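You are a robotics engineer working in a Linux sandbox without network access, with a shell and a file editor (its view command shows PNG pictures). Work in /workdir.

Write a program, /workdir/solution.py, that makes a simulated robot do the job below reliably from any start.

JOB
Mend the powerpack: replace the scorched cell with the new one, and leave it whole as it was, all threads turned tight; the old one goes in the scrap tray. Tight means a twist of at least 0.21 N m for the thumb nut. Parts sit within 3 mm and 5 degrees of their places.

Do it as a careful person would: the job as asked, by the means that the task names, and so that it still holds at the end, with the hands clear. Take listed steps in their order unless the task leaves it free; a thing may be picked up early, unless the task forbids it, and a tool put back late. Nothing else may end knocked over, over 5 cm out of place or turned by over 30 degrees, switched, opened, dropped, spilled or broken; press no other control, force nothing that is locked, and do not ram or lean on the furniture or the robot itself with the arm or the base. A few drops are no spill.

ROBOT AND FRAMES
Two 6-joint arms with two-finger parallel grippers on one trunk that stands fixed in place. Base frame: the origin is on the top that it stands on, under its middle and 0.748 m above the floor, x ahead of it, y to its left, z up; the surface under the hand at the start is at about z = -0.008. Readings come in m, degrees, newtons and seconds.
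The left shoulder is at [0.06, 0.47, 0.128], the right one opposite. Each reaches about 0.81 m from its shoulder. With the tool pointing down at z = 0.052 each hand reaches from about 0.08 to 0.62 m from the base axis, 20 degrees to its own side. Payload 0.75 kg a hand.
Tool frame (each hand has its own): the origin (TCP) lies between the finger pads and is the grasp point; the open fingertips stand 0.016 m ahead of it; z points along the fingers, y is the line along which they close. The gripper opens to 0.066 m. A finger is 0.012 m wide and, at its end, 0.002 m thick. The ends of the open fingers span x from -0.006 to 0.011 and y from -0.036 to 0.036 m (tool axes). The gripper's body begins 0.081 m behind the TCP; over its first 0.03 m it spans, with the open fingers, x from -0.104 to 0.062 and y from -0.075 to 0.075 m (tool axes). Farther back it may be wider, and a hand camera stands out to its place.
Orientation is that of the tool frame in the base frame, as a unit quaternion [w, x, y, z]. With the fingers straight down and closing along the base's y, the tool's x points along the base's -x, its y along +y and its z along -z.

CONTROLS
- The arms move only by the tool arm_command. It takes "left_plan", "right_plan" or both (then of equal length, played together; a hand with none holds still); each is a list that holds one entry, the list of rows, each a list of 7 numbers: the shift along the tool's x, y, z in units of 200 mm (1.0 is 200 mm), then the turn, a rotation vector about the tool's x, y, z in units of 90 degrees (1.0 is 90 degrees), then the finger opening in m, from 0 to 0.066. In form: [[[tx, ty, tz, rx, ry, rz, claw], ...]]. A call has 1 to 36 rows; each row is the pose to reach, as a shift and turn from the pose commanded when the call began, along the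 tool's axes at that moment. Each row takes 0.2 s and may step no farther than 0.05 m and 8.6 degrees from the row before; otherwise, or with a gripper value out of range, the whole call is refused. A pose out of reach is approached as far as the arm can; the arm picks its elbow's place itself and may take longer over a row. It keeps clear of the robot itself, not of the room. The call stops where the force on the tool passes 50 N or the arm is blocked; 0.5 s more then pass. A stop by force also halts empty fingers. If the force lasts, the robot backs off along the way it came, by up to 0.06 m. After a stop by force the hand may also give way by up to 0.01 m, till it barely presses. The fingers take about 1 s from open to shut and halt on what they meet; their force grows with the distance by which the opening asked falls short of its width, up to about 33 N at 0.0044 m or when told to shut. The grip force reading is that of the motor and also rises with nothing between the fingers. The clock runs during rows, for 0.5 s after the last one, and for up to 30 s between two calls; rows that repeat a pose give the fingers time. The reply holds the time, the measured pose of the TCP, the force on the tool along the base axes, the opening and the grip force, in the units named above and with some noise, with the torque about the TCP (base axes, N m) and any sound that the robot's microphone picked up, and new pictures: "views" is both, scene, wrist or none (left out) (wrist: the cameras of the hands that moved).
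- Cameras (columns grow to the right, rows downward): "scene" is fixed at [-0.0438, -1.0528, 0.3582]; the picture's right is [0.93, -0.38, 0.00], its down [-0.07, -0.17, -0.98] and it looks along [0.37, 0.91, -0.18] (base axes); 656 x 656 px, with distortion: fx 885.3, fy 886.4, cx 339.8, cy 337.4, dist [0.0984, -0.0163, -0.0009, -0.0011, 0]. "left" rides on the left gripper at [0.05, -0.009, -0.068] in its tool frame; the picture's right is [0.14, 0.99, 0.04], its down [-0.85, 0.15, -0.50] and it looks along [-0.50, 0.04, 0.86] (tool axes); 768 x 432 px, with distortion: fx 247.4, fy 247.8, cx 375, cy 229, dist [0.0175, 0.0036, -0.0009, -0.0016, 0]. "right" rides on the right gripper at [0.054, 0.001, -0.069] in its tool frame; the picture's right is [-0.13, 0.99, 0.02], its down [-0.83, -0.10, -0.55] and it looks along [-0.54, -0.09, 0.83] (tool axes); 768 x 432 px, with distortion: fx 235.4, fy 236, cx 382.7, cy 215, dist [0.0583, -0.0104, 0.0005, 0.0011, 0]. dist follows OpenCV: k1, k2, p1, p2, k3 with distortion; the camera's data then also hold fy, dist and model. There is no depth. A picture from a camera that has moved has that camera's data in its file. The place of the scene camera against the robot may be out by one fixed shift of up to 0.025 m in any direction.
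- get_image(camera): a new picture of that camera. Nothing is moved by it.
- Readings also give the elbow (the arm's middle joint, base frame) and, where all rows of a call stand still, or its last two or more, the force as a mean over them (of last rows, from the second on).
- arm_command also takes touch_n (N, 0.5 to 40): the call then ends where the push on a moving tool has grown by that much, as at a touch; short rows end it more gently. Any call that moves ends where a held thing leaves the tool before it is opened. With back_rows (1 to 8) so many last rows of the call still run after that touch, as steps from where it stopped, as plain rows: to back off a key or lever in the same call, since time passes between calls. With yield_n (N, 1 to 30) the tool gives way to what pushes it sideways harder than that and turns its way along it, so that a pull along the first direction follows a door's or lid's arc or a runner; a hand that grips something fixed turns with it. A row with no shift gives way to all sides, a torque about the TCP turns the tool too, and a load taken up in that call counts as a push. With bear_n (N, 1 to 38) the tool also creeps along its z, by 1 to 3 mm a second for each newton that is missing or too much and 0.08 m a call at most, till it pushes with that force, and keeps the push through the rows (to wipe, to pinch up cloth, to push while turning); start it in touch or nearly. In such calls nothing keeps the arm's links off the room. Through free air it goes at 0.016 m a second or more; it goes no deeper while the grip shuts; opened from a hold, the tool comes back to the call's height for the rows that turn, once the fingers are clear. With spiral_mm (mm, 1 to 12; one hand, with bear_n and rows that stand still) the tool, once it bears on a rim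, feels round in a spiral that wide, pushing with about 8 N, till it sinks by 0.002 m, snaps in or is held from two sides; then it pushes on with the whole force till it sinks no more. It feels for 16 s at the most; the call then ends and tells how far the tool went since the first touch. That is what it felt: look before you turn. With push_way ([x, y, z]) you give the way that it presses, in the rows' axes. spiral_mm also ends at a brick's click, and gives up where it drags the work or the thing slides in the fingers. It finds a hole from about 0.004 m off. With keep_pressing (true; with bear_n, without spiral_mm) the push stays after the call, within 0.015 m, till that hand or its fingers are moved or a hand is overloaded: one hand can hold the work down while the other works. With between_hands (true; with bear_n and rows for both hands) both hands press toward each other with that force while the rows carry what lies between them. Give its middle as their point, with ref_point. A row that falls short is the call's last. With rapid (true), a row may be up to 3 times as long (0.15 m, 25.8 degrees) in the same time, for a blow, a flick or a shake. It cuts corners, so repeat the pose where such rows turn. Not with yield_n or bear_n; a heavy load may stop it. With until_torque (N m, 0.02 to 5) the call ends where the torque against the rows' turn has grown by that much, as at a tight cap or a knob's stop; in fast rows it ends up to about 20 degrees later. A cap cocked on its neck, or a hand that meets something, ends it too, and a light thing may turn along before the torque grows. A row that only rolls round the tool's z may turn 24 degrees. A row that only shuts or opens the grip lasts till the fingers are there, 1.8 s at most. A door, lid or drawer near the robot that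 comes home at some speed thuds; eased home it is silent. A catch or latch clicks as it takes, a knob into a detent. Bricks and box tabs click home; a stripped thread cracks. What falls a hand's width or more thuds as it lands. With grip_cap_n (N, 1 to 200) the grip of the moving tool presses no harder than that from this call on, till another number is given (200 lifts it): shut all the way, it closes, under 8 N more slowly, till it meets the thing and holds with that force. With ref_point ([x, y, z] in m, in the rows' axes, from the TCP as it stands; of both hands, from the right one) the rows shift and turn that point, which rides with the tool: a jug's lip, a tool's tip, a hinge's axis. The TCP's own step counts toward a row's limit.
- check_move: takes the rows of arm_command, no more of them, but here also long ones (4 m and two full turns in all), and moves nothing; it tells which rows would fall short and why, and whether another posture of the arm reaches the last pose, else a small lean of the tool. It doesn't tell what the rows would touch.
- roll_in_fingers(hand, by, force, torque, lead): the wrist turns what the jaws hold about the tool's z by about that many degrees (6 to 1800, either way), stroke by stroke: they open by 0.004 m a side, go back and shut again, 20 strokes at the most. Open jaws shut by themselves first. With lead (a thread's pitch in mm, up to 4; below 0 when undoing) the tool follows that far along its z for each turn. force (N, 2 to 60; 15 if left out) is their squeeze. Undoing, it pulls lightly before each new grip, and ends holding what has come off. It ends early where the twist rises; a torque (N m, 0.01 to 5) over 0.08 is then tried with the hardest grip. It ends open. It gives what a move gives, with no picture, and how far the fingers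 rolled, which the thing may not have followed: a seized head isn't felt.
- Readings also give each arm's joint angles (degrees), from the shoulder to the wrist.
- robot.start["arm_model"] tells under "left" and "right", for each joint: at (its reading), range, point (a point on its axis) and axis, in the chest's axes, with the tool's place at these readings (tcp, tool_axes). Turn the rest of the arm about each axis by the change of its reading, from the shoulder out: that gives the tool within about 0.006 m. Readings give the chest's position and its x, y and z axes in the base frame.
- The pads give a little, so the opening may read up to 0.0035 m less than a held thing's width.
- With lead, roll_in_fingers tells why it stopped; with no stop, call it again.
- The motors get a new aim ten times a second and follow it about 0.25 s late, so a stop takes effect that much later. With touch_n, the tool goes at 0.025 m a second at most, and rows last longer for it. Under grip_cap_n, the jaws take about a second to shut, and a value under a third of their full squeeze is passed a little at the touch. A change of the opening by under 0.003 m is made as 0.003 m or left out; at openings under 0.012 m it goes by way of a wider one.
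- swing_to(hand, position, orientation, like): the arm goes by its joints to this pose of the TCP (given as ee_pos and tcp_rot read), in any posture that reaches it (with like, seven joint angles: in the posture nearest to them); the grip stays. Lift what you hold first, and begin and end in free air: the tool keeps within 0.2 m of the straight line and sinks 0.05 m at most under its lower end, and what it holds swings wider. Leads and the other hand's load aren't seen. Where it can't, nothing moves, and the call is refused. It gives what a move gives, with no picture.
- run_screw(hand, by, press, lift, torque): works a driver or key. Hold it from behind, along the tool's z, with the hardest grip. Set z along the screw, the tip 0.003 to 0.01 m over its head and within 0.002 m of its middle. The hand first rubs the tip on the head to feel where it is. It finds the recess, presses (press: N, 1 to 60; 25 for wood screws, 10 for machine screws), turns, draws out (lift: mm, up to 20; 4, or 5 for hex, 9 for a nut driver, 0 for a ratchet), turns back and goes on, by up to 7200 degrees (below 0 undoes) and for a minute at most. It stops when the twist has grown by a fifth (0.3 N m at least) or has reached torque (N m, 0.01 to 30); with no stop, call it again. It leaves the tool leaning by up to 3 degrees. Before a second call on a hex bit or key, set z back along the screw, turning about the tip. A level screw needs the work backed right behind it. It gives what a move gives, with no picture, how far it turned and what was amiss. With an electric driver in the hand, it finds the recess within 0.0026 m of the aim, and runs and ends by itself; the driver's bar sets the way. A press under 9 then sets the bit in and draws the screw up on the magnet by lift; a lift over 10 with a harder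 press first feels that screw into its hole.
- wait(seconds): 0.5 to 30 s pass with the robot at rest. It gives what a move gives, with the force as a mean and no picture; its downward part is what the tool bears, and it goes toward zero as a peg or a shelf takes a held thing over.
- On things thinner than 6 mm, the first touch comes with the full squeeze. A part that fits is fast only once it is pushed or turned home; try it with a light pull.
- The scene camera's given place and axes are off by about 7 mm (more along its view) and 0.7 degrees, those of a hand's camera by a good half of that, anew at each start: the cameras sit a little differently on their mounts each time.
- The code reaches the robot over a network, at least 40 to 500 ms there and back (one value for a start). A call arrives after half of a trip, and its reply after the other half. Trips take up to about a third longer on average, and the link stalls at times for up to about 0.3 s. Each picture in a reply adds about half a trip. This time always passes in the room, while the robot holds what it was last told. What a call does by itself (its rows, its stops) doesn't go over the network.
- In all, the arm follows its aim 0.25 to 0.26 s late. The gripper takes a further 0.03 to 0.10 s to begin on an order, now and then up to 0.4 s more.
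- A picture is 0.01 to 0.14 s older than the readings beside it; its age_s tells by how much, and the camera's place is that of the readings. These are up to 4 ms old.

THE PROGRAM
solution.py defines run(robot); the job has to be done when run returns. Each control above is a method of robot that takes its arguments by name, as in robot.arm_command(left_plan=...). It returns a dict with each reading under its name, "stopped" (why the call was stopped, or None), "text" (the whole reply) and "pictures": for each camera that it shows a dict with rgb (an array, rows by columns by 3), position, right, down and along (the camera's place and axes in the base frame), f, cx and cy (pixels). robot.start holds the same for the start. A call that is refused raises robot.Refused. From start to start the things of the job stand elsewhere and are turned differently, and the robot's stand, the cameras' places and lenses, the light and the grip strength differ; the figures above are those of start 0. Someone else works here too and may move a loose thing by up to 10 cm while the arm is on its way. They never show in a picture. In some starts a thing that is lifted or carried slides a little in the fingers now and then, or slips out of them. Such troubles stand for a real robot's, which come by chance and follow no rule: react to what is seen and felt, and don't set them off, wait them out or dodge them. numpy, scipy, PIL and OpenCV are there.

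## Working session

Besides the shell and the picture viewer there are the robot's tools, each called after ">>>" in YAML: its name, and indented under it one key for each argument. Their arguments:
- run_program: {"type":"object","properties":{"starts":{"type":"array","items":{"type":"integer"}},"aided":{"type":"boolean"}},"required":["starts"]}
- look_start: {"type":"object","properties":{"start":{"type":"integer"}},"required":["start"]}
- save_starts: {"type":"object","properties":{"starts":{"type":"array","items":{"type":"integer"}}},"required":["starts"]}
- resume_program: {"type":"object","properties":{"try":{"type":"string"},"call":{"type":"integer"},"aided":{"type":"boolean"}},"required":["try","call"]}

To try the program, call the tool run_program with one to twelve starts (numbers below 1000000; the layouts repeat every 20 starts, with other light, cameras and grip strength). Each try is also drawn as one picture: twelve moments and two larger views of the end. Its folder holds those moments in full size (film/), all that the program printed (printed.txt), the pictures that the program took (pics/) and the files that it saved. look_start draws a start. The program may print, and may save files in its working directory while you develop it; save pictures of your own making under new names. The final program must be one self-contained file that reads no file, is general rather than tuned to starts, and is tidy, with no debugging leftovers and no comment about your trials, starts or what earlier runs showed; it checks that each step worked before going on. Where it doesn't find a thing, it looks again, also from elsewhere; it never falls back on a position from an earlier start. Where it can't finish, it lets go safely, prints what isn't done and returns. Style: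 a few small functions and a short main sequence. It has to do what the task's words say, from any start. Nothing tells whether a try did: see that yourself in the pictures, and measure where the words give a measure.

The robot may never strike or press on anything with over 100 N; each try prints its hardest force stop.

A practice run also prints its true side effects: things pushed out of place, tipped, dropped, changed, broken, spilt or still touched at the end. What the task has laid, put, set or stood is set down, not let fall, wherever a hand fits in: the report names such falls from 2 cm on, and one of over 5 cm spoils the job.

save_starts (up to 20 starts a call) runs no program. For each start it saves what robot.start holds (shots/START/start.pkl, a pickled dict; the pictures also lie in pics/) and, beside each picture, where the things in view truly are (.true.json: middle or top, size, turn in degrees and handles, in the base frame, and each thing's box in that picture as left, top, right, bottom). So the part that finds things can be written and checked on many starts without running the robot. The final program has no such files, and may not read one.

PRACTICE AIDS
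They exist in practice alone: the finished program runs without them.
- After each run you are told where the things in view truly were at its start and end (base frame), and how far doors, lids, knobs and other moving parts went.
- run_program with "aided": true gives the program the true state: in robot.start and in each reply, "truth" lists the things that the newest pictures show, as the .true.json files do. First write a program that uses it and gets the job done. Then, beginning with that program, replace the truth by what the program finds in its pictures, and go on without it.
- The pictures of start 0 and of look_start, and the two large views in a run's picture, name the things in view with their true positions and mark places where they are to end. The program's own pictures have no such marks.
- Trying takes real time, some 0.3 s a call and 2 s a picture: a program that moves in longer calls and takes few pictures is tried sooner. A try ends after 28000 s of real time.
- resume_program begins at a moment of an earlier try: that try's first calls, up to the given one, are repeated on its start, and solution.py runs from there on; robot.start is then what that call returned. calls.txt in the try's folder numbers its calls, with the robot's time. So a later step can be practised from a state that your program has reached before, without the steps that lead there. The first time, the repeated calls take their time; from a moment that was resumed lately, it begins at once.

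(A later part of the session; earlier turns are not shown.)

```bash
cd /workdir; ls; wc -l src/*; cat src/10_geometry.py src/20_shapes.py
```

```text
dev
pics
runs
shots
solution.py
src
start0
   95 src/10_geometry.py
  165 src/20_shapes.py
  183 src/30_vision.py
  228 src/40_arm.py
   58 src/45_calib.py
  154 src/50_bench.py
   92 src/55_survey.py
  222 src/60_skills.py
  123 src/70_job.py
 1320 total
"""Mend the powerpack: strip it down, swap the scorched cell and build it up again.

Things are found by fitting edge models to the hand cameras' pictures. Each arm
is first calibrated on the pack, as its readings are some degrees off.
Poses are 4x4 matrices in metres; shapes are given in millimetres.
"""
from copy import copy
from functools import cached_property
from itertools import product

import cv2
import numpy as np
from numpy.linalg import inv, norm
from scipy.ndimage import distance_transform_edt, map_coordinates
from scipy.optimize import least_squares
from scipy.spatial import ConvexHull
from scipy.spatial.transform import Rotation

MM = 0.001
DEG = np.pi / 180
OPEN = 0.066


class Trouble(Exception):
    """A step did not work out."""


class Stopped(Trouble):
    """A motion was cut short."""


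# ---------------------------------------------------------------- geometry

def pose(place=(0, 0, 0), turn=(0, 0, 0)):
    T = np.eye(4)
    T[:3, :3] = cv2.Rodrigues(np.array(turn, float))[0]
    T[:3, 3] = place
    return T


def flat(x=0.0, y=0.0, z=0.0, yaw=0.0):
    return pose((x, y, z), (0, 0, yaw))


def down(place, yaw=0.0, lean=0.0):
    """A hand that points down, its camera facing along yaw, leaning that way."""
    return flat(*place, yaw) @ pose(turn=(0, np.pi - lean, 0))


def twist(T):
    return np.r_[T[:3, 3], Rotation.from_matrix(T[:3, :3]).as_rotvec()]


def carry(T, points):
    return np.asarray(points) @ T[:3, :3].T + T[:3, 3]


def lattice(*axes):
    return np.stack(np.meshgrid(*axes, indexing="ij"), -1).reshape(-1, len(axes))


def unit(v):
    return v / np.maximum(norm(v, axis=-1, keepdims=True), 1e-12)


def wrap(angle, period=2 * np.pi):
    return (angle + period / 2) % period - period / 2


def yaw_of(T):
    return np.arctan2(T[1, 0], T[0, 0])


def tilt_of(T):
    return np.arccos(np.clip(T[2, 2], -1, 1))


def level(T, z=None):
    return flat(T[0, 3], T[1, 3], T[2, 3] if z is None else z, yaw_of(T))


def apart(A, B):
    return norm(A[:2, 3] - B[:2, 3])


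def gap_between(A, B):
    """The shift and turn from A to B in base axes."""
    return np.r_[B[:3, 3] - A[:3, 3], Rotation.from_matrix(B[:3, :3] @ A[:3, :3].T).as_rotvec()]


def between(A, B, share):
    step = twist(inv(A) @ B) * share
    return A @ pose(step[:3], step[3:])


# ---------------------------------------------------------------- shapes

def ring(radius, x=0.0, y=0.0, corners=24):
    a = (np.arange(corners) + 0.5) * 2 * np.pi / corners
    return np.c_[x + radius * np.cos(a), y + radius * np.sin(a)]


def rect(length, width, x=0.0, y=0.0):
    return np.array([(1, 1), (-1, 1), (-1, -1), (1, -1)]) * (length / 2, width / 2) + (x, y)


def prism(outline, foot, top, creases=False):
    """A convex solid: its planes, and its edges (ends, both faces' normals, crease flag)."""
    n = len(outline)
    low, high = (np.c_[outline, np.full(n, z)] * MM for z in (foot, top))
    up = np.tile((0, 0, 1.0), (n, 1))
    side = unit(np.cross(np.roll(low, -1, 0) - low, up))
    planes = np.r_[np.c_[side, (side * low).sum(1)], [(0, 0, 1, top * MM), (0, 0, -1, -foot * MM)]]
    flag = np.full(n, creases)
    return planes, np.r_[np.c_[high, np.roll(high, -1, 0), up, side, flag],
                         np.c_[low, np.roll(low, -1, 0), -up, side, flag],
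                         np.c_[low, high, side, np.roll(side, 1, 0), flag & (n <= 8)]]


def mark(outline, z, facing=1.0):
    """An outline on a face, such as the rim of a hole."""
    points = np.c_[outline, np.full(len(outline), z)] * MM
    normal = np.tile((0, 0, facing), (len(outline), 1))
    return None, np.c_[points, np.roll(points, -1, 0), normal, normal, np.ones(len(outline))]


def hull(points):
    planes = np.unique(ConvexHull(np.array(points) * MM).equations.round(7), axis=0)
    return planes * (1, 1, 1, -1), np.zeros((0, 13))


def fingers(gap):
    """The fingers' bulk, with the outline of their tips as the hand's camera sees it."""
    bulk = ([(11, -1, 15.5), (-1, -1, 15.5), (11.5, 2.5, 15.5), (-1, 2.5, 15.5), (20, 20, -25),
             (20, 2.5, -25), (-32, 7, -75), (-32, 45, -75), (20, 45, -75), (20, 7, -75)],
            [(20, 6, -22), (20, 22, -22), (27, 42, -36), (27, 8, -36), (30, 48, -75), (30, 7, -75),
             (-8, 48, -75), (-8, 10, -22)])
    lines = (((8.9, 0, 14.3), (-1.1, 0, 14.3)), ((-1.1, 0, 14.3), (-14.6, 3.6, -25)),
             ((8.9, 1.1, 14.3), (13.5, 10.7, -8)))
    both = [lambda p, side=side: (np.array(p) + (0, gap / 2 / MM, 0)) * (1, side, 1) for side in (1, -1)]
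    edges = [np.r_[put(line).ravel() * MM, 1, 0, 0, 1, 0, 0, 1] for put in both for line in lines]
    return [hull(put(points)) for put in both for points in bulk], [(None, np.array(edges))]


def holes(z):
    return [mark(ring(3.6, x), z) for x in STUDS]


def moved(pieces, x=0.0, z=0.0):
    shift = np.array([x, 0, z]) * MM
    return [(None if planes is None else np.c_[planes[:, :3], planes[:, 3] + planes[:, :3] @ shift],
             edges + np.r_[shift, shift, np.zeros(7)]) for planes, edges in pieces]


ENDS = (1, -1)
STUDS = (88.0, -88.0)
STUD_TOP = 129.5
SEATS = (np.arange(6) - 2.5) * 25
SHAPES = {
    "base": [prism(rect(219.5, 71.6), 0, 9.8)] + [prism(ring(2.75, x), 10, 128.5) for x in STUDS]
            + [prism(ring(11.8, x), 10, 27.5) for x in SEATS],
    "bar": [prism(rect(196, 36), 0, 8, True), mark(rect(140.5, 8.4), 8)] + holes(8),
    "pad": [prism(rect(196, 36), 0, 10, True)] + holes(10),
    "board": [prism(rect(195.7, 39.9), 0, 3)] + [prism(ring(7, x), 3, 13, True) for x in STUDS] + holes(13)
             + [prism(rect(15.8, 29.8, 55 * e), 3, 12.2, True) for e in ENDS]
             + [prism(rect(13.8, 21.8, 20 * e), 3, 10.2) for e in ENDS],
    "hood": [prism(rect(211.8, 55.8), 0, 99, True)] + holes(99),
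    "handle": [prism(rect(85, 23.5), 24.4, 33.4)] + [prism(rect(11.2, 23.3, 48.1 * e), 0, 33.7) for e in ENDS]
              + [prism(rect(50.1, 23.9, 78.8 * e), 0, 7.6) for e in ENDS] + holes(8),
    "nut": [prism(ring(14.6, corners=8), 0, 16.5, True), mark(ring(3.1), 16.5), mark(ring(3.1), 0, -1)],
    "cell": [prism(ring(9), 0, 63.7, True)],
    "tray": [prism(rect(135, 96), 0, 29)],
}
SHAPES["old cell"] = SHAPES["cell"]
ON_PACK = dict(SHAPES, nut=[prism(ring(14.1), 0.5, 17), mark(ring(3), 17)])


class Body:
    """A rigid thing: convex solids and edges, a pose, a size factor and its home (x, z) on the pack."""

    def __init__(self, kind, T=np.eye(4), size=1.0, pieces=None, home=None):
        self.kind, self.T, self.size, self.home = kind, T, size, home
        self.shape(pieces or SHAPES[kind])

    def shape(self, pieces):
        self.pieces = pieces
        self.solids = [planes for planes, _ in pieces if planes is not None]
        self.edges = np.vstack([edges for _, edges in pieces])

    def filling(self, counts=(7, 2, 3), margin=-6 * MM):
        """A lattice that fills its bounding box, in its own frame."""
        corners = self.edges[:, :3]
        return lattice(*map(np.linspace, corners.min(0) - margin, corners.max(0) + margin, counts))

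    def patches(self):
        """Kinds of colour, each with the points that show it."""
        return [(self.kind, self.filling())]

    def local(self, points):
        return carry(inv(self.T), points) / self.size

    def world(self, points):
        return carry(self.T, np.asarray(points) * self.size)

    def distance(self, points):
        """How near the points come to the boxes round its pieces."""
        points = self.local(points).reshape(-1, 3)
        return self.size * min(norm(points - points.clip(edges[:, :3].min(0), edges[:, :3].max(0)), axis=1).min()
                               for planes, edges in self.pieces if planes is not None)

    def hides(self, eye, points):
        """Which of the points lie behind this body as seen from the eye."""
        eye = self.local(eye)
        rays = self.local(points) - eye
        hidden = np.zeros(len(points), bool)
        for planes in self.solids:
            slope = rays @ planes[:, :3].T + 1e-15
            meets = (planes[:, 3] - 0.3 * MM - planes[:, :3] @ eye) / slope
            hidden |= np.where(slope < 0, meets, 0).max(1) < np.where(slope > 0, meets, 1).min(1)
        return hidden

    def outline(self, eye, spacing):
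        """Points and directions, in its own frame, along the edges that face the eye."""
        eye, edges = self.local(eye), self.edges
        sight = eye - edges[:, :3]
        one, two = (sight * edges[:, 6:9]).sum(1) > 0, (sight * edges[:, 9:12]).sum(1) > 0
        edges = edges[np.where(edges[:, 12] > 0, one | two, one ^ two)]
        lengths = norm(unit(edges[:, :3] - eye) - unit(edges[:, 3:6] - eye), axis=1)
        starts = np.r_[0, np.cumsum(lengths)]
        along = np.arange(spacing / 2, starts[-1], spacing)
        k = np.searchsorted(starts, along) - 1
        spans = edges[k, 3:6] - edges[k, :3]
        return edges[k, :3] + spans * ((along - starts[k]) / lengths[k])[:, None], unit(spans)


class Pack(Body):
    """The base together with the parts that sit on it at present."""

    def __init__(self):
        super().__init__("pack", pieces=SHAPES["base"])
        self.cells = [Body("cell", home=(x, 10)) for x in SEATS]
        self.layers = [Body(kind, home=(0, z))
                       for kind, z in (("bar", 75), ("pad", 83), ("board", 93), ("hood", 10), ("handle", 109))]
        self.nuts = [Body("nut", home=(x, 117)) for x in STUDS]
        self.stack(self.cells + self.layers + self.nuts)

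    def stack(self, parts):
        self.parts = parts
        self.shape(SHAPES["base"] + [piece for part in parts for piece in moved(ON_PACK[part.kind], *part.home)])

    def patches(self):
        covers = [k for k, part in enumerate(self.parts) if part in self.layers[:4]]
        return [(part.kind, part.filling() + np.insert(part.home, 1, 0) * MM) for part in self.parts[covers[-1]:]] \
            if covers else [("base", Body("base", pieces=SHAPES["base"][:1]).filling())]

    def seat(self, part):
        x, z = np.array(part.home) * MM * self.size
        return self.T @ flat(x, 0, z)
```

```bash
cd /workdir; cat src/30_vision.py src/40_arm.py
```

```text
# ---------------------------------------------------------------- vision

STANDING = np.array([20 * MM, 20 * MM, 3 * MM, 0.5 * DEG, 0.5 * DEG, 20 * DEG])
ANYHOW = np.array([20 * MM] * 3 + [6 * DEG] * 3)

COLOURS = {  # hue and its spread in degrees, least saturation, range of brightness against the table
    "hood": (18, 25, 0.35, 0.2, 9), "tray": (0, 30, 0.35, 0.3, 9),
    "bar": (355, 25, 0.3, 0.3, 9), "pad": (52, 25, 0.3, 0.3, 9), "board": (222, 30, 0.4, 0.3, 9),
    "cell": (155, 35, 0.25, 0.15, 1.2), "old cell": (0, 180, 0, 0, 0.6), "handle": (0, 180, 0, 0, 0.6),
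    "base": (0, 180, 0, 0, 0.7), "nut": (0, 180, 0, 0.7, 9),
}


class View:
    """One picture with its camera's pose and the bodies that block its sight."""

    def __init__(self, picture, T=None):
        self.picture, self.T, self.blinds, self.masks = picture, T, [], {}
        self.rgb = cv2.GaussianBlur(picture["rgb"].astype(np.float32), (0, 0), 0.7)
        self.dist = np.array(picture.get("dist", np.zeros(5)), float)
        self.focal = np.array([picture["f"], picture.get("fy", picture["f"])])
        self.centre = np.array([picture["cx"], picture["cy"]])

    @property
    def eye(self):
        return self.T[:3, 3]

    def project(self, points):
        seen = (points - self.eye) @ self.T[:3, :3]
        depth = np.maximum(seen[..., 2], 1e-4)
        x, y = seen[..., 0] / depth, seen[..., 1] / depth
        k1, k2, p1, p2, _ = self.dist
        r = np.minimum(x * x + y * y, 3.5)
        grow = 1 + k1 * r + k2 * r * r + 2 * np.clip(p1 * y + p2 * x, -0.1, 0.1)
        return np.stack([x * grow + p2 * r, y * grow + p1 * r], -1) * self.focal + self.centre

    def read(self, image, points):
        return sample(image, self.project(points)[None])[0]

    def shows(self, points, bodies=()):
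        pixels = self.project(points)
        shown = ((pixels > 4) & (pixels < np.array(self.rgb.shape[1::-1]) - 5)).all(-1)
        for body in self.blinds + list(bodies):
            shown[shown] = ~body.hides(self.eye, points[shown])
        return shown

    def edges_near(self, points, ways, reach):
        """For each model point: the normal, and the places and strengths of edges along it."""
        pixels = self.project(points)
        tangent = unit(self.project(points + 1e-4 * ways) - pixels)
        normal = tangent[:, ::-1] * (1, -1)
        steps = np.arange(-reach - 2, reach + 3.0)
        grid = pixels[:, None] + steps[:, None] * normal[:, None]
        profile = np.log(sum(sample(self.rgb, grid + k * tangent[:, None]) for k in (-1.5, 0, 1.5)) / 3 + 30)
        slope = norm(profile[:, 2:] - profile[:, :-2], axis=2)
        a, b, c = slope[:, :-2], slope[:, 1:-1], slope[:, 2:]
        peak = (b > a) & (b >= c)
        offsets = steps[2:-2] + np.where(peak, (a - c) / np.minimum(a - 2 * b + c, -1e-6) / 2, 0)
        return normal, (pixels * normal).sum(1)[:, None] + offsets, peak * np.clip((b - 0.04) / 0.2, 0, 1)

    def fit(self, body, others=(), slack=STANDING, reaches=(9, 5, 3, 2)):
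        """Draw the body's edges onto the picture's; returns the share of them that found support."""
        first, prior, weight = body.T, np.diag(slack ** -2.0), np.zeros(1)
        for reach in reaches:
            points, ways = body.outline(self.eye, 3 / self.focal[0])
            shown = self.shows(body.world(points), [body, *others])
            if shown.sum() < 10:
                return 0.0
            points, ways = points[shown], ways[shown]
            normal, places, strengths = self.edges_near(body.world(points), ways @ body.T[:3, :3].T, reach)
            rows = np.arange(len(points))
            for spread in reach * np.array([0.6, 0.5, 0.4, 0.35]):
                nudged = body.world(points) + 1e-5 * np.r_[np.zeros((1, 3)), body.T[:3, :3].T][:, None]
                across = (self.project(nudged) * normal).sum(-1)
                slopes = (across[1:] - across[0]).T / 1e-5
                jacobian = np.c_[slopes, np.cross(points * body.size, slopes)] / (2 * spread)
                misses = (places - across[0][:, None]) / spread
                weights = strengths * np.exp(-misses ** 2 / 2)
                best = weights.argmax(1)
                miss, weight = misses[rows, best] / 2, weights[rows, best]
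                step = np.linalg.solve(jacobian.T @ (jacobian * weight[:, None]) + prior,
                                       jacobian.T @ (weight * miss) - prior @ twist(inv(first) @ body.T))
                body.T = body.T @ pose(step[:3], step[3:])
        return weight.sum() / (len(weight) + 4)

    @cached_property
    def table(self):
        """The colour of the table top, which is bluish."""
        ground = lattice(np.arange(0.1, 0.44, 0.01), np.arange(-0.55, 0.55, 0.01), [0])
        colours = np.r_[self.read(self.rgb, ground)[self.shows(ground)], [(120, 140, 160)]]
        return np.median(colours[colours[:, 2] > colours[:, 0] + 8], axis=0)

    @cached_property
    def bare(self):
        """The mask of the bare table top."""
        tint = np.log((cv2.GaussianBlur(self.rgb, (0, 0), 0.8) + 5) / (self.table + 5))
        alike = (tint.std(2) < 0.045) & (tint.mean(2) > -0.8)
        return cv2.morphologyEx(alike.astype(np.float32), cv2.MORPH_OPEN, np.ones((5, 5)))

    def coloured(self, kind):
        if kind not in self.masks:
            hue, spread, saturation, darkest, brightest = COLOURS[kind]
            hsv = cv2.cvtColor(self.rgb, cv2.COLOR_RGB2HSV)
            brightness = np.cbrt(((self.rgb + 5) / (self.table + 5)).prod(2))
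            mask = ((np.abs(wrap(hsv[..., 0] - hue, 360)) <= spread) & (hsv[..., 1] >= saturation)
                    & (brightness > darkest) & (brightness < brightest))
            self.masks[kind] = np.pad((mask * (1 - self.bare))[1:-1, 1:-1], 1)
        return self.masks[kind]

    def colour_share(self, body, others=()):
        """How much of the body shows its colours; a body that is mostly hidden gets little."""
        shares = []
        for kind, points in body.patches():
            shown = self.shows(body.world(points), others)
            hits = self.read(self.coloured(kind), body.world(points))
            shares.append(hits[shown].sum() / max(shown.sum(), len(shown) / 2))
        return np.mean(shares)

    def match(self, body, guesses, others=(), slack=STANDING, by_colour=False):
        """Fit from each guess and move the body to the best outcome. Returns its score, 0 if none will do."""
        outcomes = [(0.0, body.T)]
        for guess in guesses:
            body.T = guess
            edges = self.fit(body, others, slack)
            if edges > (0.52 if body.kind == "pack" else 0.35):
                colours = self.colour_share(body, others) if by_colour else 1
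                outcomes.append((edges * colours ** 0.3 * (colours > 0.25), body.T))
        score, body.T = max(outcomes, key=lambda outcome: outcome[0])
        return score

    def probes(self, body):
        """Groups of the body's points, each with the mask on which it should lie."""
        groups = [(self.coloured(kind), points) for kind, points in body.patches()]
        groups += [(1 - self.bare, body.filling()),
                   ((1 - groups[0][0] + 2 * self.bare) / 3, body.filling((5, 2, 2), 6 * MM))]
        return [(cv2.GaussianBlur(mask, (0, 0), 2) + 0.02, points) for mask, points in groups]

    def search(self, body, radius, rise):
        """The likeliest poses near the body's last place: trial poses climb onto its colours."""
        rest = flat(z=body.T[2, 3], yaw=yaw_of(body.T))
        probes = [(mask, carry(rest, points * body.size)) for mask, points in self.probes(body)]
        seeds = lattice(*(c + np.arange(-radius, radius, 0.008) for c in body.T[:2, 3]), [probes[0][1][:, 2].mean()])
        seeds = seeds[self.shows(seeds) & (self.read(probes[0][0], seeds) > 0.4)]
        if not len(seeds):
            return []
        chance, scores = np.random.default_rng(0), np.zeros(400)
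        trials = np.c_[chance.choice(seeds, 400)[:, :2], chance.uniform((-rise, 0), (rise, np.pi), (400, 2))]
        for stride in np.geomspace(1, 0.05, 40):
            tried, score = trials + chance.normal(size=trials.shape) * (0.015, 0.015, 0, 0.4) * stride, 1
            x, y, z, yaw = tried.T[:, :, None]
            for mask, points in probes:
                places = x + 1j * y + points @ (1, 1j, 0) * np.exp(1j * yaw)
                score *= sample(mask, self.project(np.dstack([places.real, places.imag, z + points[:, 2]]))).mean(1)
            trials[score > scores], scores = tried[score > scores], np.maximum(score, scores)
        found = []
        while len(found) < 3 and scores.max() > 0.02:
            best = trials[scores.argmax()]
            found.append(flat(*best[:3], wrap(best[3], np.pi)) @ rest)
            scores[norm(trials[:, :2] - best[:2], axis=1) < 0.025] = 0
        return found

    def find(self, body, others=(), radius=0.15, slack=STANDING):
        """Seek the body at its last place and round it; returns the score."""
        places = [T for T in self.search(body, radius, 0.75 * slack[2])
                  if all(other.distance(T[:3, 3]) > 5 * MM for other in others)]
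        return self.match(body, [guess for T in [body.T] + places for guess in around(T)], others, slack, True)


def sample(image, pixels):
    pixels = np.clip(pixels, -9, 9999).astype(np.float32)
    return cv2.remap(image, pixels[..., 0], pixels[..., 1], cv2.INTER_LINEAR, borderMode=cv2.BORDER_REPLICATE)


def camera_pose(picture):
    axes = np.array([picture["right"], picture["down"], picture["along"]], float).T
    return pose(picture["position"], Rotation.from_matrix(axes).as_rotvec())


def around(T, spread=4 * MM):
    """The pose and four neighbours of it, as first guesses."""
    return [T] + [T @ flat(x * spread, y * spread) for x, y in product(ENDS, ENDS)]


# ---------------------------------------------------------------- arms

JOINTS = [0, 1, 3, 4, 5, 6]
SHOULDER, ELBOW, ROLL = np.eye(6)[[1, 2, 5]]
REACH = 0.585
PRESS = 1.0 * DEG
SHAKE = np.array([0.7, 0.0, -1.2, 1.2, 1.5, 1.4]) * DEG


class Arm:
    """One arm: its kinematics, its calibration and its motions, in true poses."""

    def __init__(self, robot, side, lean):
        self.robot, self.side, self.lean, start = robot, side, lean, robot.start
        model, chest = start["arm_model"][side], np.array(start["chest position"])
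        self.zero = np.radians(model["at"])[JOINTS]
        self.limits = np.radians(model["range"])[JOINTS]
        self.points = np.array(model["point"])[JOINTS] + chest
        self.axes = unit(np.array(model["axis"])[JOINTS])
        self.tool = pose(model["tcp"] + chest, Rotation.from_matrix(np.array(model["tool_axes"]).T).as_rotvec())
        self.points[5], self.axes[5] = self.tool[:3, 3], self.tool[:3, 2] * np.sign(self.axes[5] @ self.tool[:3, 2])
        self.shoulder = self.points[1]
        self.inward = -np.sign(self.shoulder[1])
        self.errors = np.zeros(15)
        self.mount = inv(self.read_pose(start)) @ camera_pose(start["pictures"][side])
        self.claw, self.load, self.grip = OPEN, None, None
        self.note(start)
        self.aim = self.q

    def forward(self, q):
        """The tool's pose as the motors read it, and its Jacobian."""
        T, axes, points = np.eye(4), [], []
        for axis, point, angle in zip(self.axes, self.points, q - self.zero):
            axes.append(T[:3, :3] @ axis)
            points.append(carry(T, point))
            hinge = pose(turn=axis * angle)
            hinge[:3, 3] = point - hinge[:3, :3] @ point
            T = T @ hinge
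        T = T @ self.tool
        return T, np.c_[np.cross(axes, T[:3, 3] - points), axes].T

    def true(self, q):
        return pose(self.errors[6:9]) @ self.forward(q + self.errors[:6])[0]

    def camera(self, q):
        return self.true(q) @ pose(self.errors[9:12], self.errors[12:15]) @ self.mount

    def bearing(self, place):
        return np.arctan2(place[1] - self.shoulder[1], place[0] - self.shoulder[0])

    def out(self, turn, radius, z):
        """The place at that radius from the shoulder, turned from ahead toward the other arm."""
        return np.r_[self.shoulder[:2] + radius * np.array([np.cos(turn), self.inward * np.sin(turn)]), z]

    def wrist(self, T):
        """The way from the shoulder to the wrist."""
        return carry(T, (0, 0, -0.2)) - self.shoulder

    def within(self, T, z, radius=REACH):
        """The pose at that height, with the wrist drawn in to the radius, or as the arm's length demands."""
        T = flat(z=z - T[2, 3]) @ T
        wrist = self.wrist(T)
        span = np.clip(norm(wrist[:2]), 0.2, min(radius, np.sqrt(REACH ** 2 - wrist[2] ** 2)))
        return flat(*(unit(wrist[:2]) * span - wrist[:2])) @ T

    def joints(self, T, margin=2 * DEG):
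        """The joint readings that put the hand truly at T, or None."""
        goal, bearing = pose(-self.errors[6:9]) @ T, self.bearing(T[:3, 3])
        roll = wrap(bearing - np.arctan2(-T[0, 1], T[1, 1]))
        q = np.array([self.inward * bearing, 0.3, 1.2, 0, 1.5, self.inward * roll])
        for _ in range(16):
            now, jacobian = self.forward(q)
            miss = gap_between(now, goal)
            if np.abs(miss).max() < 1e-5:
                q -= self.errors[:6]
                return q if (np.abs(q - self.limits.mean(1)) < np.ptp(self.limits, axis=1) / 2 - margin).all() else None
            step = np.linalg.solve(jacobian.T @ jacobian + 1e-7 * np.eye(6), jacobian.T @ miss)
            q += step * min(1, 0.6 / np.abs(step).max())
        return None

    def solve(self, T):
        q = self.joints(T)
        if q is None:
            raise Trouble(f"the {self.side} hand cannot reach {T[:3, 3].round(3)}")
        return q

    def read_pose(self, reply):
        w, x, y, z = reply[self.side + "_tcp_rot"]
        return pose(reply[self.side + "_ee_pos"], Rotation.from_quat([x, y, z, w]).as_rotvec())

    def note(self, reply):
        """Take in the readings; the tool's place sharpens the coarse joint angles."""
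        q = np.radians(reply[self.side + "_joint angles"])[JOINTS]
        now, jacobian = self.forward(q)
        trust = np.repeat([10.0, 1.2], 3)
        self.q = q + np.linalg.lstsq(np.r_[jacobian * trust[:, None], np.eye(6)],
                                     np.r_[gap_between(now, self.read_pose(reply)) * trust, np.zeros(6)], rcond=None)[0]
        self.reply, self.gap = reply, reply[self.side + "_finger_gap"]

    @property
    def hand(self):
        return self.true(self.q)

    def play(self, aims, claws=None, **options):
        """Command the joint aims, one a row."""
        claws = np.clip(claws or [self.claw] * len(aims), 0, OPEN).tolist()
        self.claw = claws[-1]
        for first in range(0, len(aims), 36):
            batch, origin = aims[first:first + 36], inv(self.forward(self.aim)[0])
            steps = [twist(origin @ self.forward(q)[0]) / np.repeat([0.2, np.pi / 2], 3) for q in batch]
            plan = [[step.tolist() + [claw] for step, claw in zip(steps, claws[first:])]]
            self.note(self.robot.arm_command(**{self.side + "_plan": plan}, **options))
            self.aim = batch[-1]
            if self.reply["stopped"]:
                why = self.reply["stopped"]
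                self.anchor()
                raise Stopped(why)

    def anchor(self):
        """Command the present pose in absolute terms, since rows only give steps."""
        self.aim, T = self.q, self.forward(self.q)[0]
        x, y, z, w = Rotation.from_matrix(T[:3, :3]).as_quat().tolist()
        self.note(self.robot.swing_to(hand=self.side, position=T[:3, 3].tolist(), orientation=[w, x, y, z]))

    def set_claw(self, opening):
        self.play([self.poised()] * 3, [self.claw, opening, opening])

    def droop(self, q):
        """How far the shoulder trails its aim while it lifts."""
        return -5.2 * DEG * SHOULDER * norm(self.forward(q)[0][:2, 3] - self.shoulder[:2])

    def poised(self):
        """The aim that leaves every joint in the middle of its friction."""
        return self.q + 0.55 * self.droop(self.q) - 0.15 * DEG * ELBOW

    def steady(self, pull=0.0):
        """The present aim with the shoulder poised, or pulling up by a share of its friction."""
        return self.aim + SHOULDER * (self.poised() - self.aim) + pull * self.droop(self.q)

    def rests(self):
        """Whether something bears the hand up."""
        return self.aim[1] - self.q[1] > 0.3 * DEG

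    def follow(self, path, pace=0.03):
        """Go along joint waypoints, easing in and out; pace is about the metres a row."""
        path = np.vstack([np.linspace(a, b, 8) for a, b in zip([self.q, *path], path)])
        steps = np.array([self.forward(a)[1] @ (b - a) for a, b in zip(path, path[1:])])
        marks = np.r_[0, np.cumsum(np.maximum(norm(steps[:, :3], axis=1), 0.32 * norm(steps[:, 3:], axis=1)) + 1e-9)]
        speeds = []
        while sum(speeds) < marks[-1]:
            speeds.insert(len(speeds) // 2, min(pace, 0.003 * (len(speeds) + 1)))
        along = np.cumsum(speeds) / sum(speeds) * marks[-1]
        lead, last, aims = self.aim - self.q, self.q, []
        for q in np.array([np.interp(along, marks, column) for column in path.T]).T:
            wanted = self.droop(q) if q[1] < last[1] else np.zeros(6)
            lead = lead + (wanted - lead) * np.r_[0.5, min(0.6, abs(q[1] - last[1]) / (0.4 * DEG)), [0.5] * 4]
            aims.append(q + lead)
            last = q
        self.play(aims + aims[-1:])

    def slide(self, T):
        """Go slowly and in a straight line."""
        count = int(norm(self.hand[:3, 3] - T[:3, 3]) / 0.02) + 1
        self.follow([self.solve(between(self.hand, T, k / count)) for k in range(1, count + 1)], 0.008)

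    def look(self):
        view = View(self.robot.get_image(camera=self.side)["pictures"][self.side])
        view.q, view.gap = self.q, self.gap
        if self.load:
            self.load.T = self.hand @ self.grip
        return self.place(view)

    def place(self, view):
        """Give the view its pose by the present calibration."""
        view.T, view.blinds = self.camera(view.q), [Body("fingers", self.true(view.q), pieces=fingers(view.gap)[0])]
        return view

    def hover(self, goal, height):
        """The goal's joints with only the shoulder raised."""
        return self.solve(goal) - SHOULDER * height / norm(goal[:2, 3] - self.shoulder[:2])

    def landing(self, goal, point):
        """The joints at which the shoulder alone brings the hand's point to its goal's height."""
        q = self.q.copy()
        for _ in range(3):
            now = carry(self.true(q), point)
            q[1] += (now[2] - carry(goal, point)[2]) / norm(now[:2] - self.shoulder[:2])
        return q

    def settle(self, goal, point=(0, 0, 0), tolerance=0.5 * MM, tries=6):
        """Shake the sticky joints into place, so that lowering the shoulder alone leads to the goal."""
        target, bias, poised = self.solve(goal), np.zeros(6), self.poised()
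        for attempt in range(tries):
            q = self.landing(goal, point)
            now, jacobian = self.true(q), self.forward(q + self.errors[:6])[1]
            jacobian[:3] += np.cross(jacobian[3:].T, now[:3, :3] @ point).T
            miss = gap_between(now @ pose(point), goal @ pose(point))
            if norm(miss[3:5]) > 0.9 * DEG and attempt < tries - 3 or norm(miss[:2]) > 3 * MM:
                wanted, moving = target, SHAKE != 0
            else:
                wanted = q + np.r_[0, 0, 0, np.linalg.solve(jacobian[[0, 1, 5], 3:], miss[[0, 1, 5]])]
                moving = np.abs(wanted - q) * (0, 0, 0, 0.2, 0.2, 0.1) > tolerance
            if not moving.any():
                return
            middle = np.where(moving, wanted + bias, self.poised())
            middle[1] = poised[1]
            self.play([middle + moving * SHAKE * (-1) ** k * (1 - k / 9) for k in range(10)])
            bias += moving * 0.3 * (wanted - self.q)

    def dip(self, goal, point=(0, 0, 0), press=-0.8 * DEG):
        """Lower the shoulder alone to the goal's height, or till the hand rests; press is an angle beyond."""
        start, end = self.poised(), self.poised()
        end[1] = self.landing(goal, point)[1] + press
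        for _ in range(4):
            self.play([*np.linspace(start, end, int(abs(end[1] - start[1]) / (0.4 * DEG)) + 2), end])
            missing = self.landing(goal, point) - self.q
            if missing[1] < 0.1 * DEG or self.rests():
                return
            start, end = end, end + missing

    def wiggle(self):
        """Circle and twist the hand a little with the wrist."""
        t = np.arange(36)
        shifts = np.array([5 * MM * np.cos(t), 5 * MM * np.sin(t), 2.5 * DEG * np.sin(0.62 * t)])
        turns = np.linalg.solve(self.forward(self.q)[1][[0, 1, 5], 3:], shifts * np.minimum(t, 35 - t).clip(0, 10) / 10)
        self.play(self.aim + np.pad(turns.T, ((0, 0), (3, 0))))
```

```bash
cd /workdir; cat src/45_calib.py src/50_bench.py src/55_survey.py
```

```text
# ---------------------------------------------------------------- calibration

DOUBTS = np.r_[np.array([2, 1, 1.5, 3, 3, 3]) * DEG, np.array([3, 3, 3, 1.2, 0.5, 0.5]) * MM, [0.3 * DEG] * 3,
               0.1, 0.1, 0.01, 0.5, 0.05]


def place_camera(arm, views):
    """Place the camera on the hand by the outline of the fingers in its pictures."""
    shifts = []
    for view in views:
        bare, outcomes = View(view.picture, arm.mount), []
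        for guess in around(np.eye(4), 3 * MM):
            tips = Body("fingers", guess, pieces=fingers(view.gap)[1])
            outcomes.append((bare.fit(tips, slack=np.repeat([2.5 * MM, 0.25 * DEG], 3)), *twist(tips.T)))
        shifts.append(max(outcomes)[1:])
    arm.mount = inv(pose(*np.median(shifts, axis=0).reshape(2, 3))) @ arm.mount


def adjust(arm, pack, sightings, measure):
    """Choose the arm's errors so that its sightings agree; with measure, the pack's place and size too."""
    first, middle = level(pack.T, 0), flat(z=0.1)
    doubts = DOUBTS[:20 if measure else 15]

    def misses(x):
        arm.errors, found = x[:15], [x / doubts]
        if measure:
            pack.T, pack.size = first @ flat(*x[15:19]), 1 + x[19]
        for q, seen in sightings:
            seen = flat(*seen[:3, 3] * (pack.size - 1)) @ seen @ middle
            noise = np.repeat([0.5 * MM, 0.25 * DEG], 3) * max(norm(seen[:3, 3]) / 0.25, 1) ** 2
            found.append(twist(inv(pack.T @ middle) @ arm.camera(q) @ seen) / noise)
        return np.concatenate(found)

    left = misses(least_squares(misses, 0 * doubts, x_scale=doubts, loss="soft_l1", f_scale=2).x)
    return norm(left[len(doubts):].reshape(-1, 6), axis=1)


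def calibrate(arm, pack, views, measure, seek=False):
    """Calibrate the arm on those views that show the pack, leaving out the ones that disagree."""
    found = []
    for view in map(arm.place, views):
        ghost = copy(pack)
        score = view.find(ghost, (), 0.35, ANYHOW) if seek else view.match(ghost, around(pack.T), (), ANYHOW)
        found += [(score, view, ghost.T)] * bool(score)
    if seek and measure and found:
        pack.T = max(found, key=lambda outcome: outcome[0])[2]
    sightings = []
    for _, view, T in found:
        seen = inv(view.T) @ T @ flat(yaw=np.pi * (T[:3, 0] @ pack.T[:3, 0] < 0))
        sightings.append((view.q, flat(*seen[:3, 3] * (1 / pack.size - 1)) @ seen))
    while len(sightings) >= 2:
        misses = adjust(arm, pack, sightings, measure)
        if misses.max() < 6:
            return
        del sightings[misses.argmax()]
    raise Trouble(f"the {arm.side} camera does not see the pack")


# ---------------------------------------------------------------- the bench

ROOM = 0.022
VOXEL = 0.01
AXES = np.arange(-0.15, 0.8, VOXEL), np.arange(-0.63, 0.631, VOXEL), np.arange(0, 0.5, VOXEL)
HAND = MM * np.vstack([lattice(*map(np.linspace, *box)) for box in (
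    ((-104, -75, -170), (62, 75, -81), (7, 6, 2)), ((30, -25, -80), (90, 25, -55), (3, 3, 2)),
    ((-20, -62, -60), (28, 62, -35), (3, 6, 2)), ((-5, -22, -10), (12, 22, 15), (2, 3, 2)))])
HOLDS = {  # the fingertips' height on the thing, its width there, the opening for it, the turns it may be held at
    "bar": (1.5, 36, 52, [0]), "pad": (3, 36, 52, [0]), "board": (-2, 40, 56, [0]), "hood": (76, 56, 70, [0]),
    "handle": (15, 24, 42, [0]), "pack": (122, 24, 46, [0]), "nut": (4, 27, 36, range(0, 360, 45)),
    "cell": (46, 18, 40, range(0, 360, 20)), "old cell": (46, 18, 40, range(0, 360, 20)),
}


def roomiest(options, room, enough=ROOM):
    """The first of the options that has room enough, or else the one with the most."""
    most, choice = 2 * MM, None
    for option in options:
        gap = room(option)
        if gap >= enough:
            return option
        if gap > most:
            most, choice = gap, option
    if choice is None:
        raise Trouble("there is no room for the hand")
    return choice


def least(gaps):
    """The least of the gaps, not looking past the first that is shut."""
    smallest = np.inf
    for gap in gaps:
        smallest = min(smallest, gap)
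        if gap < 2 * MM:
            break
    return smallest


def hold_on(arm, part, T):
    """The hand's pose that holds the part at T."""
    place = carry(T, (0, 0, (HOLDS[part.kind][0] * part.size + 15.5) * MM))
    return down(place, yaw_of(T), arm.lean) @ flat(0 if part.kind == "nut" else -3 * MM)


class Bench:
    """The arms, the known things on the table, and a map of all else that stands there."""

    def __init__(self, robot):
        self.arms = self.left, self.right = Arm(robot, "left", 0), Arm(robot, "right", 25 * DEG)
        self.pack, self.tray, self.new, self.old = Pack(), Body("tray"), Body("cell"), None
        self.things, self.clutter, self.origin = [], None, None

    @property
    def table(self):
        return self.pack.T[2, 3] if self.origin is None else self.origin[2, 3]

    def others(self, *bodies):
        return [thing for thing in self.things if thing not in bodies]

    def carve(self, views):
        """Map the clutter: space is free where bare table is seen through it."""
        ground = lattice(*AXES[:2], [self.table])
        heights = np.full((len(views), len(ground)), 1.0)
        for (view, height), z in product(zip(views, heights), AXES[2][28::-2]):
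            free = view.read(view.bare, ground + (0, 0, z)) > 0.9
            free[free] = view.shows(ground[free] + (0, 0, z), self.things[1:])
            height[free] = z
        heights = heights.min(0)
        for thing in self.things:
            heights[(np.abs(thing.local(ground)) < thing.filling(margin=0.025).max(0)).all(1)] = 0
        for post in ((-0.01, 0), self.left.shoulder[:2], self.right.shoulder[:2]):
            heights[norm(ground[:, :2] - post, axis=1) < 0.05] = 1
        heights = np.pad(heights.reshape(len(AXES[0]), -1)[1:-1, 1:-1], 1, constant_values=1)
        self.clutter = distance_transform_edt(AXES[2] >= heights[..., None], VOXEL) - VOXEL / 2

    def room(self, points, *skip):
        """How near the points come to anything that stands on the table."""
        voxels = (points - (AXES[0][0], AXES[1][0], self.table)) / VOXEL
        return min([map_coordinates(self.clutter, voxels.T, order=1, mode="nearest").min()]
                   + [thing.distance(points) for thing in self.others(*skip)])

    def floor_room(self, thing, T):
        return self.room(carry(T, thing.filling((10, 3, 2), 0) * thing.size), thing)

    def hand_room(self, arm, T, *skip):
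        """The room round the hand at T; it counts as less near the ends of the arm's reach."""
        wrist = arm.wrist(T)
        spare = min(ROOM + 1.3 * (REACH - norm(wrist)), norm(wrist[:2]) - 0.17)
        return min(spare, self.room(carry(T, HAND), *skip)) if spare > 0 and arm.joints(T, 8 * DEG) is not None else 0

    def access(self, arm, part, T, *skip):
        """The hand's room to hold the part at T, and T turned for it, facing away from the shoulder if it can."""
        options = sorted((T @ flat(yaw=turn * DEG) for turn in HOLDS[part.kind][3]),
                         key=lambda option: -np.cos(yaw_of(option) - arm.bearing(T[:3, 3])))
        best = 0, options[0]
        for option in options:
            if best[0] < ROOM:
                gap = self.hand_room(arm, hold_on(arm, part, option), part, *skip)
                best = (gap, option) if gap > best[0] else best
        return best

    def spot(self, part, arms):
        """A free place for the part that these arms reach, well away from the pack."""
        places = lattice(np.arange(0.04, 0.6, 0.02), np.arange(-0.52, 0.53, 0.015), [self.table],
                         np.radians([0] if len(HOLDS[part.kind][3]) > 1 else range(-150, 31, 30)))
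        for arm in arms:
            radii = norm(places[:, :2] - arm.shoulder[:2], axis=1)
            places = places[(radii > 0.24) & (radii < (0.48 if len(arms) == 1 else 0.57 + 0.2 * arm.lean))]
        places = places[np.argsort(0.03 * np.abs(places[:, 3]) - places[:, 1] + 0.1 * np.abs(places[:, 0] - 0.36))]

        def room(T):
            return least(self.access(arm, part, T)[0] if arm else self.floor_room(part, T) for arm in (None, *arms))

        return self.access(arms[0], part, roomiest((flat(*place) for place in places), room))[1]

    def travel(self, arm, goal):
        """Rise, swing across at the lowest height that is clear, and come down to the goal."""
        start, points = arm.hand, HAND
        if arm.load:
            points = np.r_[HAND, carry(arm.grip, arm.load.filling((10, 3, 3), 0) * arm.load.size - (0, 0, 0.012))]
        low = max(start[2, 3], goal[2, 3])

        def swing(z, radius):
            ends = (start, REACH), (start, radius), (goal, radius), (goal, REACH)
            return [arm.joints(arm.within(T, z, span), 0) for T, span in ends]

        def room(way):
            path = swing(*way)
            if any(q is None for q in path):
                return 0
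            path = [q for a, b in zip(path, path[1:]) for q in np.linspace(a, b, int(norm(a - b) / 0.07) + 1)]
            return max(self.room(np.vstack([carry(arm.true(q), points) for q in path]), arm.load), way[0] / 100)

        way = roomiest([(z, radius) for radius in (REACH, 0.36, 0.28) for z in np.arange(low, max(low + MM, 0.35), 0.03)], room)
        up, back = ([arm.solve(arm.within(T, z)) for z in np.arange(T[2, 3], way[0], 0.03)[1:]] for T in (start, goal))
        arm.follow(up + swing(*way) + back[::-1] + [arm.solve(goal)])

    def park(self, *arms):
        for arm in arms:
            rest = down(arm.out(0, 0.25, 0.3))
            if norm(gap_between(arm.hand, rest)[:3]) > 0.04:
                self.travel(arm, rest)

    def view(self, arm, point, yaw, height=0.11, lean=0.0, back=0.25):
        """Look at the point from above, facing along yaw, from as near as there is room."""
        self.park(*(other for other in self.arms if other is not arm))
        T = down(point, yaw, lean) @ flat(back * height, 0, -height)
        options = (arm.within(flat(*point, turn) @ flat(*-point) @ T, T[2, 3] + rise, norm(arm.wrist(T)[:2]) - draw)
                   for draw, rise, turn in lattice((0, 0.03, 0.06, 0.1, 0.15), (0, 0.03, 0.06, 0.1), (0, 0.4, -0.4)))
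        self.travel(arm, roomiest(options, lambda option: self.hand_room(arm, option)))
        return arm.look()


# ---------------------------------------------------------------- finding things

SWEEP = np.radians([(turn, 90, -12) for turn in (-5, 15, 35, 55, 75)]
                   + [(75, 30, 15), (75, -25, 20), (50, 20, 20), (30, 0, 0)])
CLOSE_UPS = np.radians([(0, 0), (60, 10), (110, -10), (150, 0), (30, -15), (0, 20), (-40, 15), (-80, -5), (-140, 0)])


def sweep(arm):
    """Pictures from high above the table; each time from slightly different places."""
    views, radius = [], 0.31 + 0.04 * (arm.reply["time_s"] % 1)
    for turn, facing, lean in SWEEP:
        arm.follow([arm.solve(down(arm.out(turn, radius, 0.32), arm.inward * (turn + facing), lean))])
        views.append(arm.look())
    arm.follow([arm.solve(down(arm.out(0, 0.25, 0.3)))])
    place_camera(arm, views)
    return views


def discover(bench, body, views):
    """Put the body where most of the views agree that it stands."""
    found = []
    for view in views:
        body.T = flat(0.3, -0.05, bench.table)
        found.append((view.find(body, bench.things, 0.4), body.T))
    votes = [sum(score for score, other in found if apart(T, other) < 0.02) + own for own, T in found]
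    if max(votes) < 1:
        raise Trouble(f"the {body.kind} is not to be seen")
    body.T = level(found[np.argmax(votes)][1], bench.table)
    bench.things.append(body)


def survey(bench):
    """Calibrate both arms on the pack, find the tray and the new cell, and map the rest."""
    left, right, pack = bench.left, bench.right, bench.pack
    for arm in bench.arms:
        arm.anchor()
        arm.follow([arm.solve(T) for T in (arm.within(arm.hand, 0.32, 0.3), down(arm.out(0, 0.25, 0.3)))])
    rights, lefts = sweep(right), sweep(left)
    pack.T, bench.things = flat(0.3, 0.05), [pack]
    for seek in (True, False):
        calibrate(left, pack, lefts, True, seek)
    bench.carve(list(map(left.place, lefts)))
    top = pack.world((0, 0, 0.1))
    lefts += [bench.view(left, top, left.bearing(top) + turn, 0.13, lean) for turn, lean in CLOSE_UPS]
    calibrate(left, pack, lefts, True)
    for seek in (True, False):
        calibrate(right, pack, rights, False, seek)
    pack.T = pack.T @ flat(yaw=np.pi * (np.cos(yaw_of(pack.T) - left.bearing(top)) < 0))
    for part in pack.parts + [bench.new]:
        part.size = pack.size
    views = [*map(left.place, lefts), *map(right.place, rights)]
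    for body in (bench.tray, bench.new):
        discover(bench, body, views)
    bench.carve(views)
    bench.origin = pack.T


def locate(bench, arm, body):
    """Look at a thing from close by; if it is not at its place, look round for it."""
    for _ in range(3):
        last, top = body.T, body.world(body.filling().max(0) * (0, 0, 0.8))
        yaw = yaw_of(bench.access(arm, body, last)[1]) if body.kind in HOLDS else arm.bearing(top)
        views = (bench.view(arm, top, yaw + turn, height) for turn, height in ((0, 0.11), (0, 0.2), (2, 0.2), (-2, 0.2)))
        view = next((view for view in views if view.find(body, bench.others(body))), None)
        if view is None:
            break
        body.T = upright(body)
        if apart(body.T, last) < 0.015:
            return view
    raise Trouble(f"the {body.kind} is not to be seen")


def upright(body):
    """The body's pose without the tilt that a fit leaves, its top kept in place."""
    top = flat(z=body.filling().max(0)[2] * body.size)
    return level(body.T @ top) @ inv(top)


def find_scorched(bench):
    """The one cell of the pack whose sleeve is not green."""
    pack, arm = bench.pack, bench.left
    locate(bench, arm, pack)
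    middle = pack.world((0, 0, 0.06))
    for side in ENDS:
        view = bench.view(arm, middle, yaw_of(pack.T) + side * np.pi / 2, 0.11, back=0.7)
        shares = [view.colour_share(Body("cell", pack.seat(cell), pack.size)) for cell in pack.cells]
        least, next_least = sorted(shares)[:2]
        if least < 0.5 * next_least:
            return pack.cells[np.argmin(shares)]
    raise Trouble("no scorched cell is to be seen")
```

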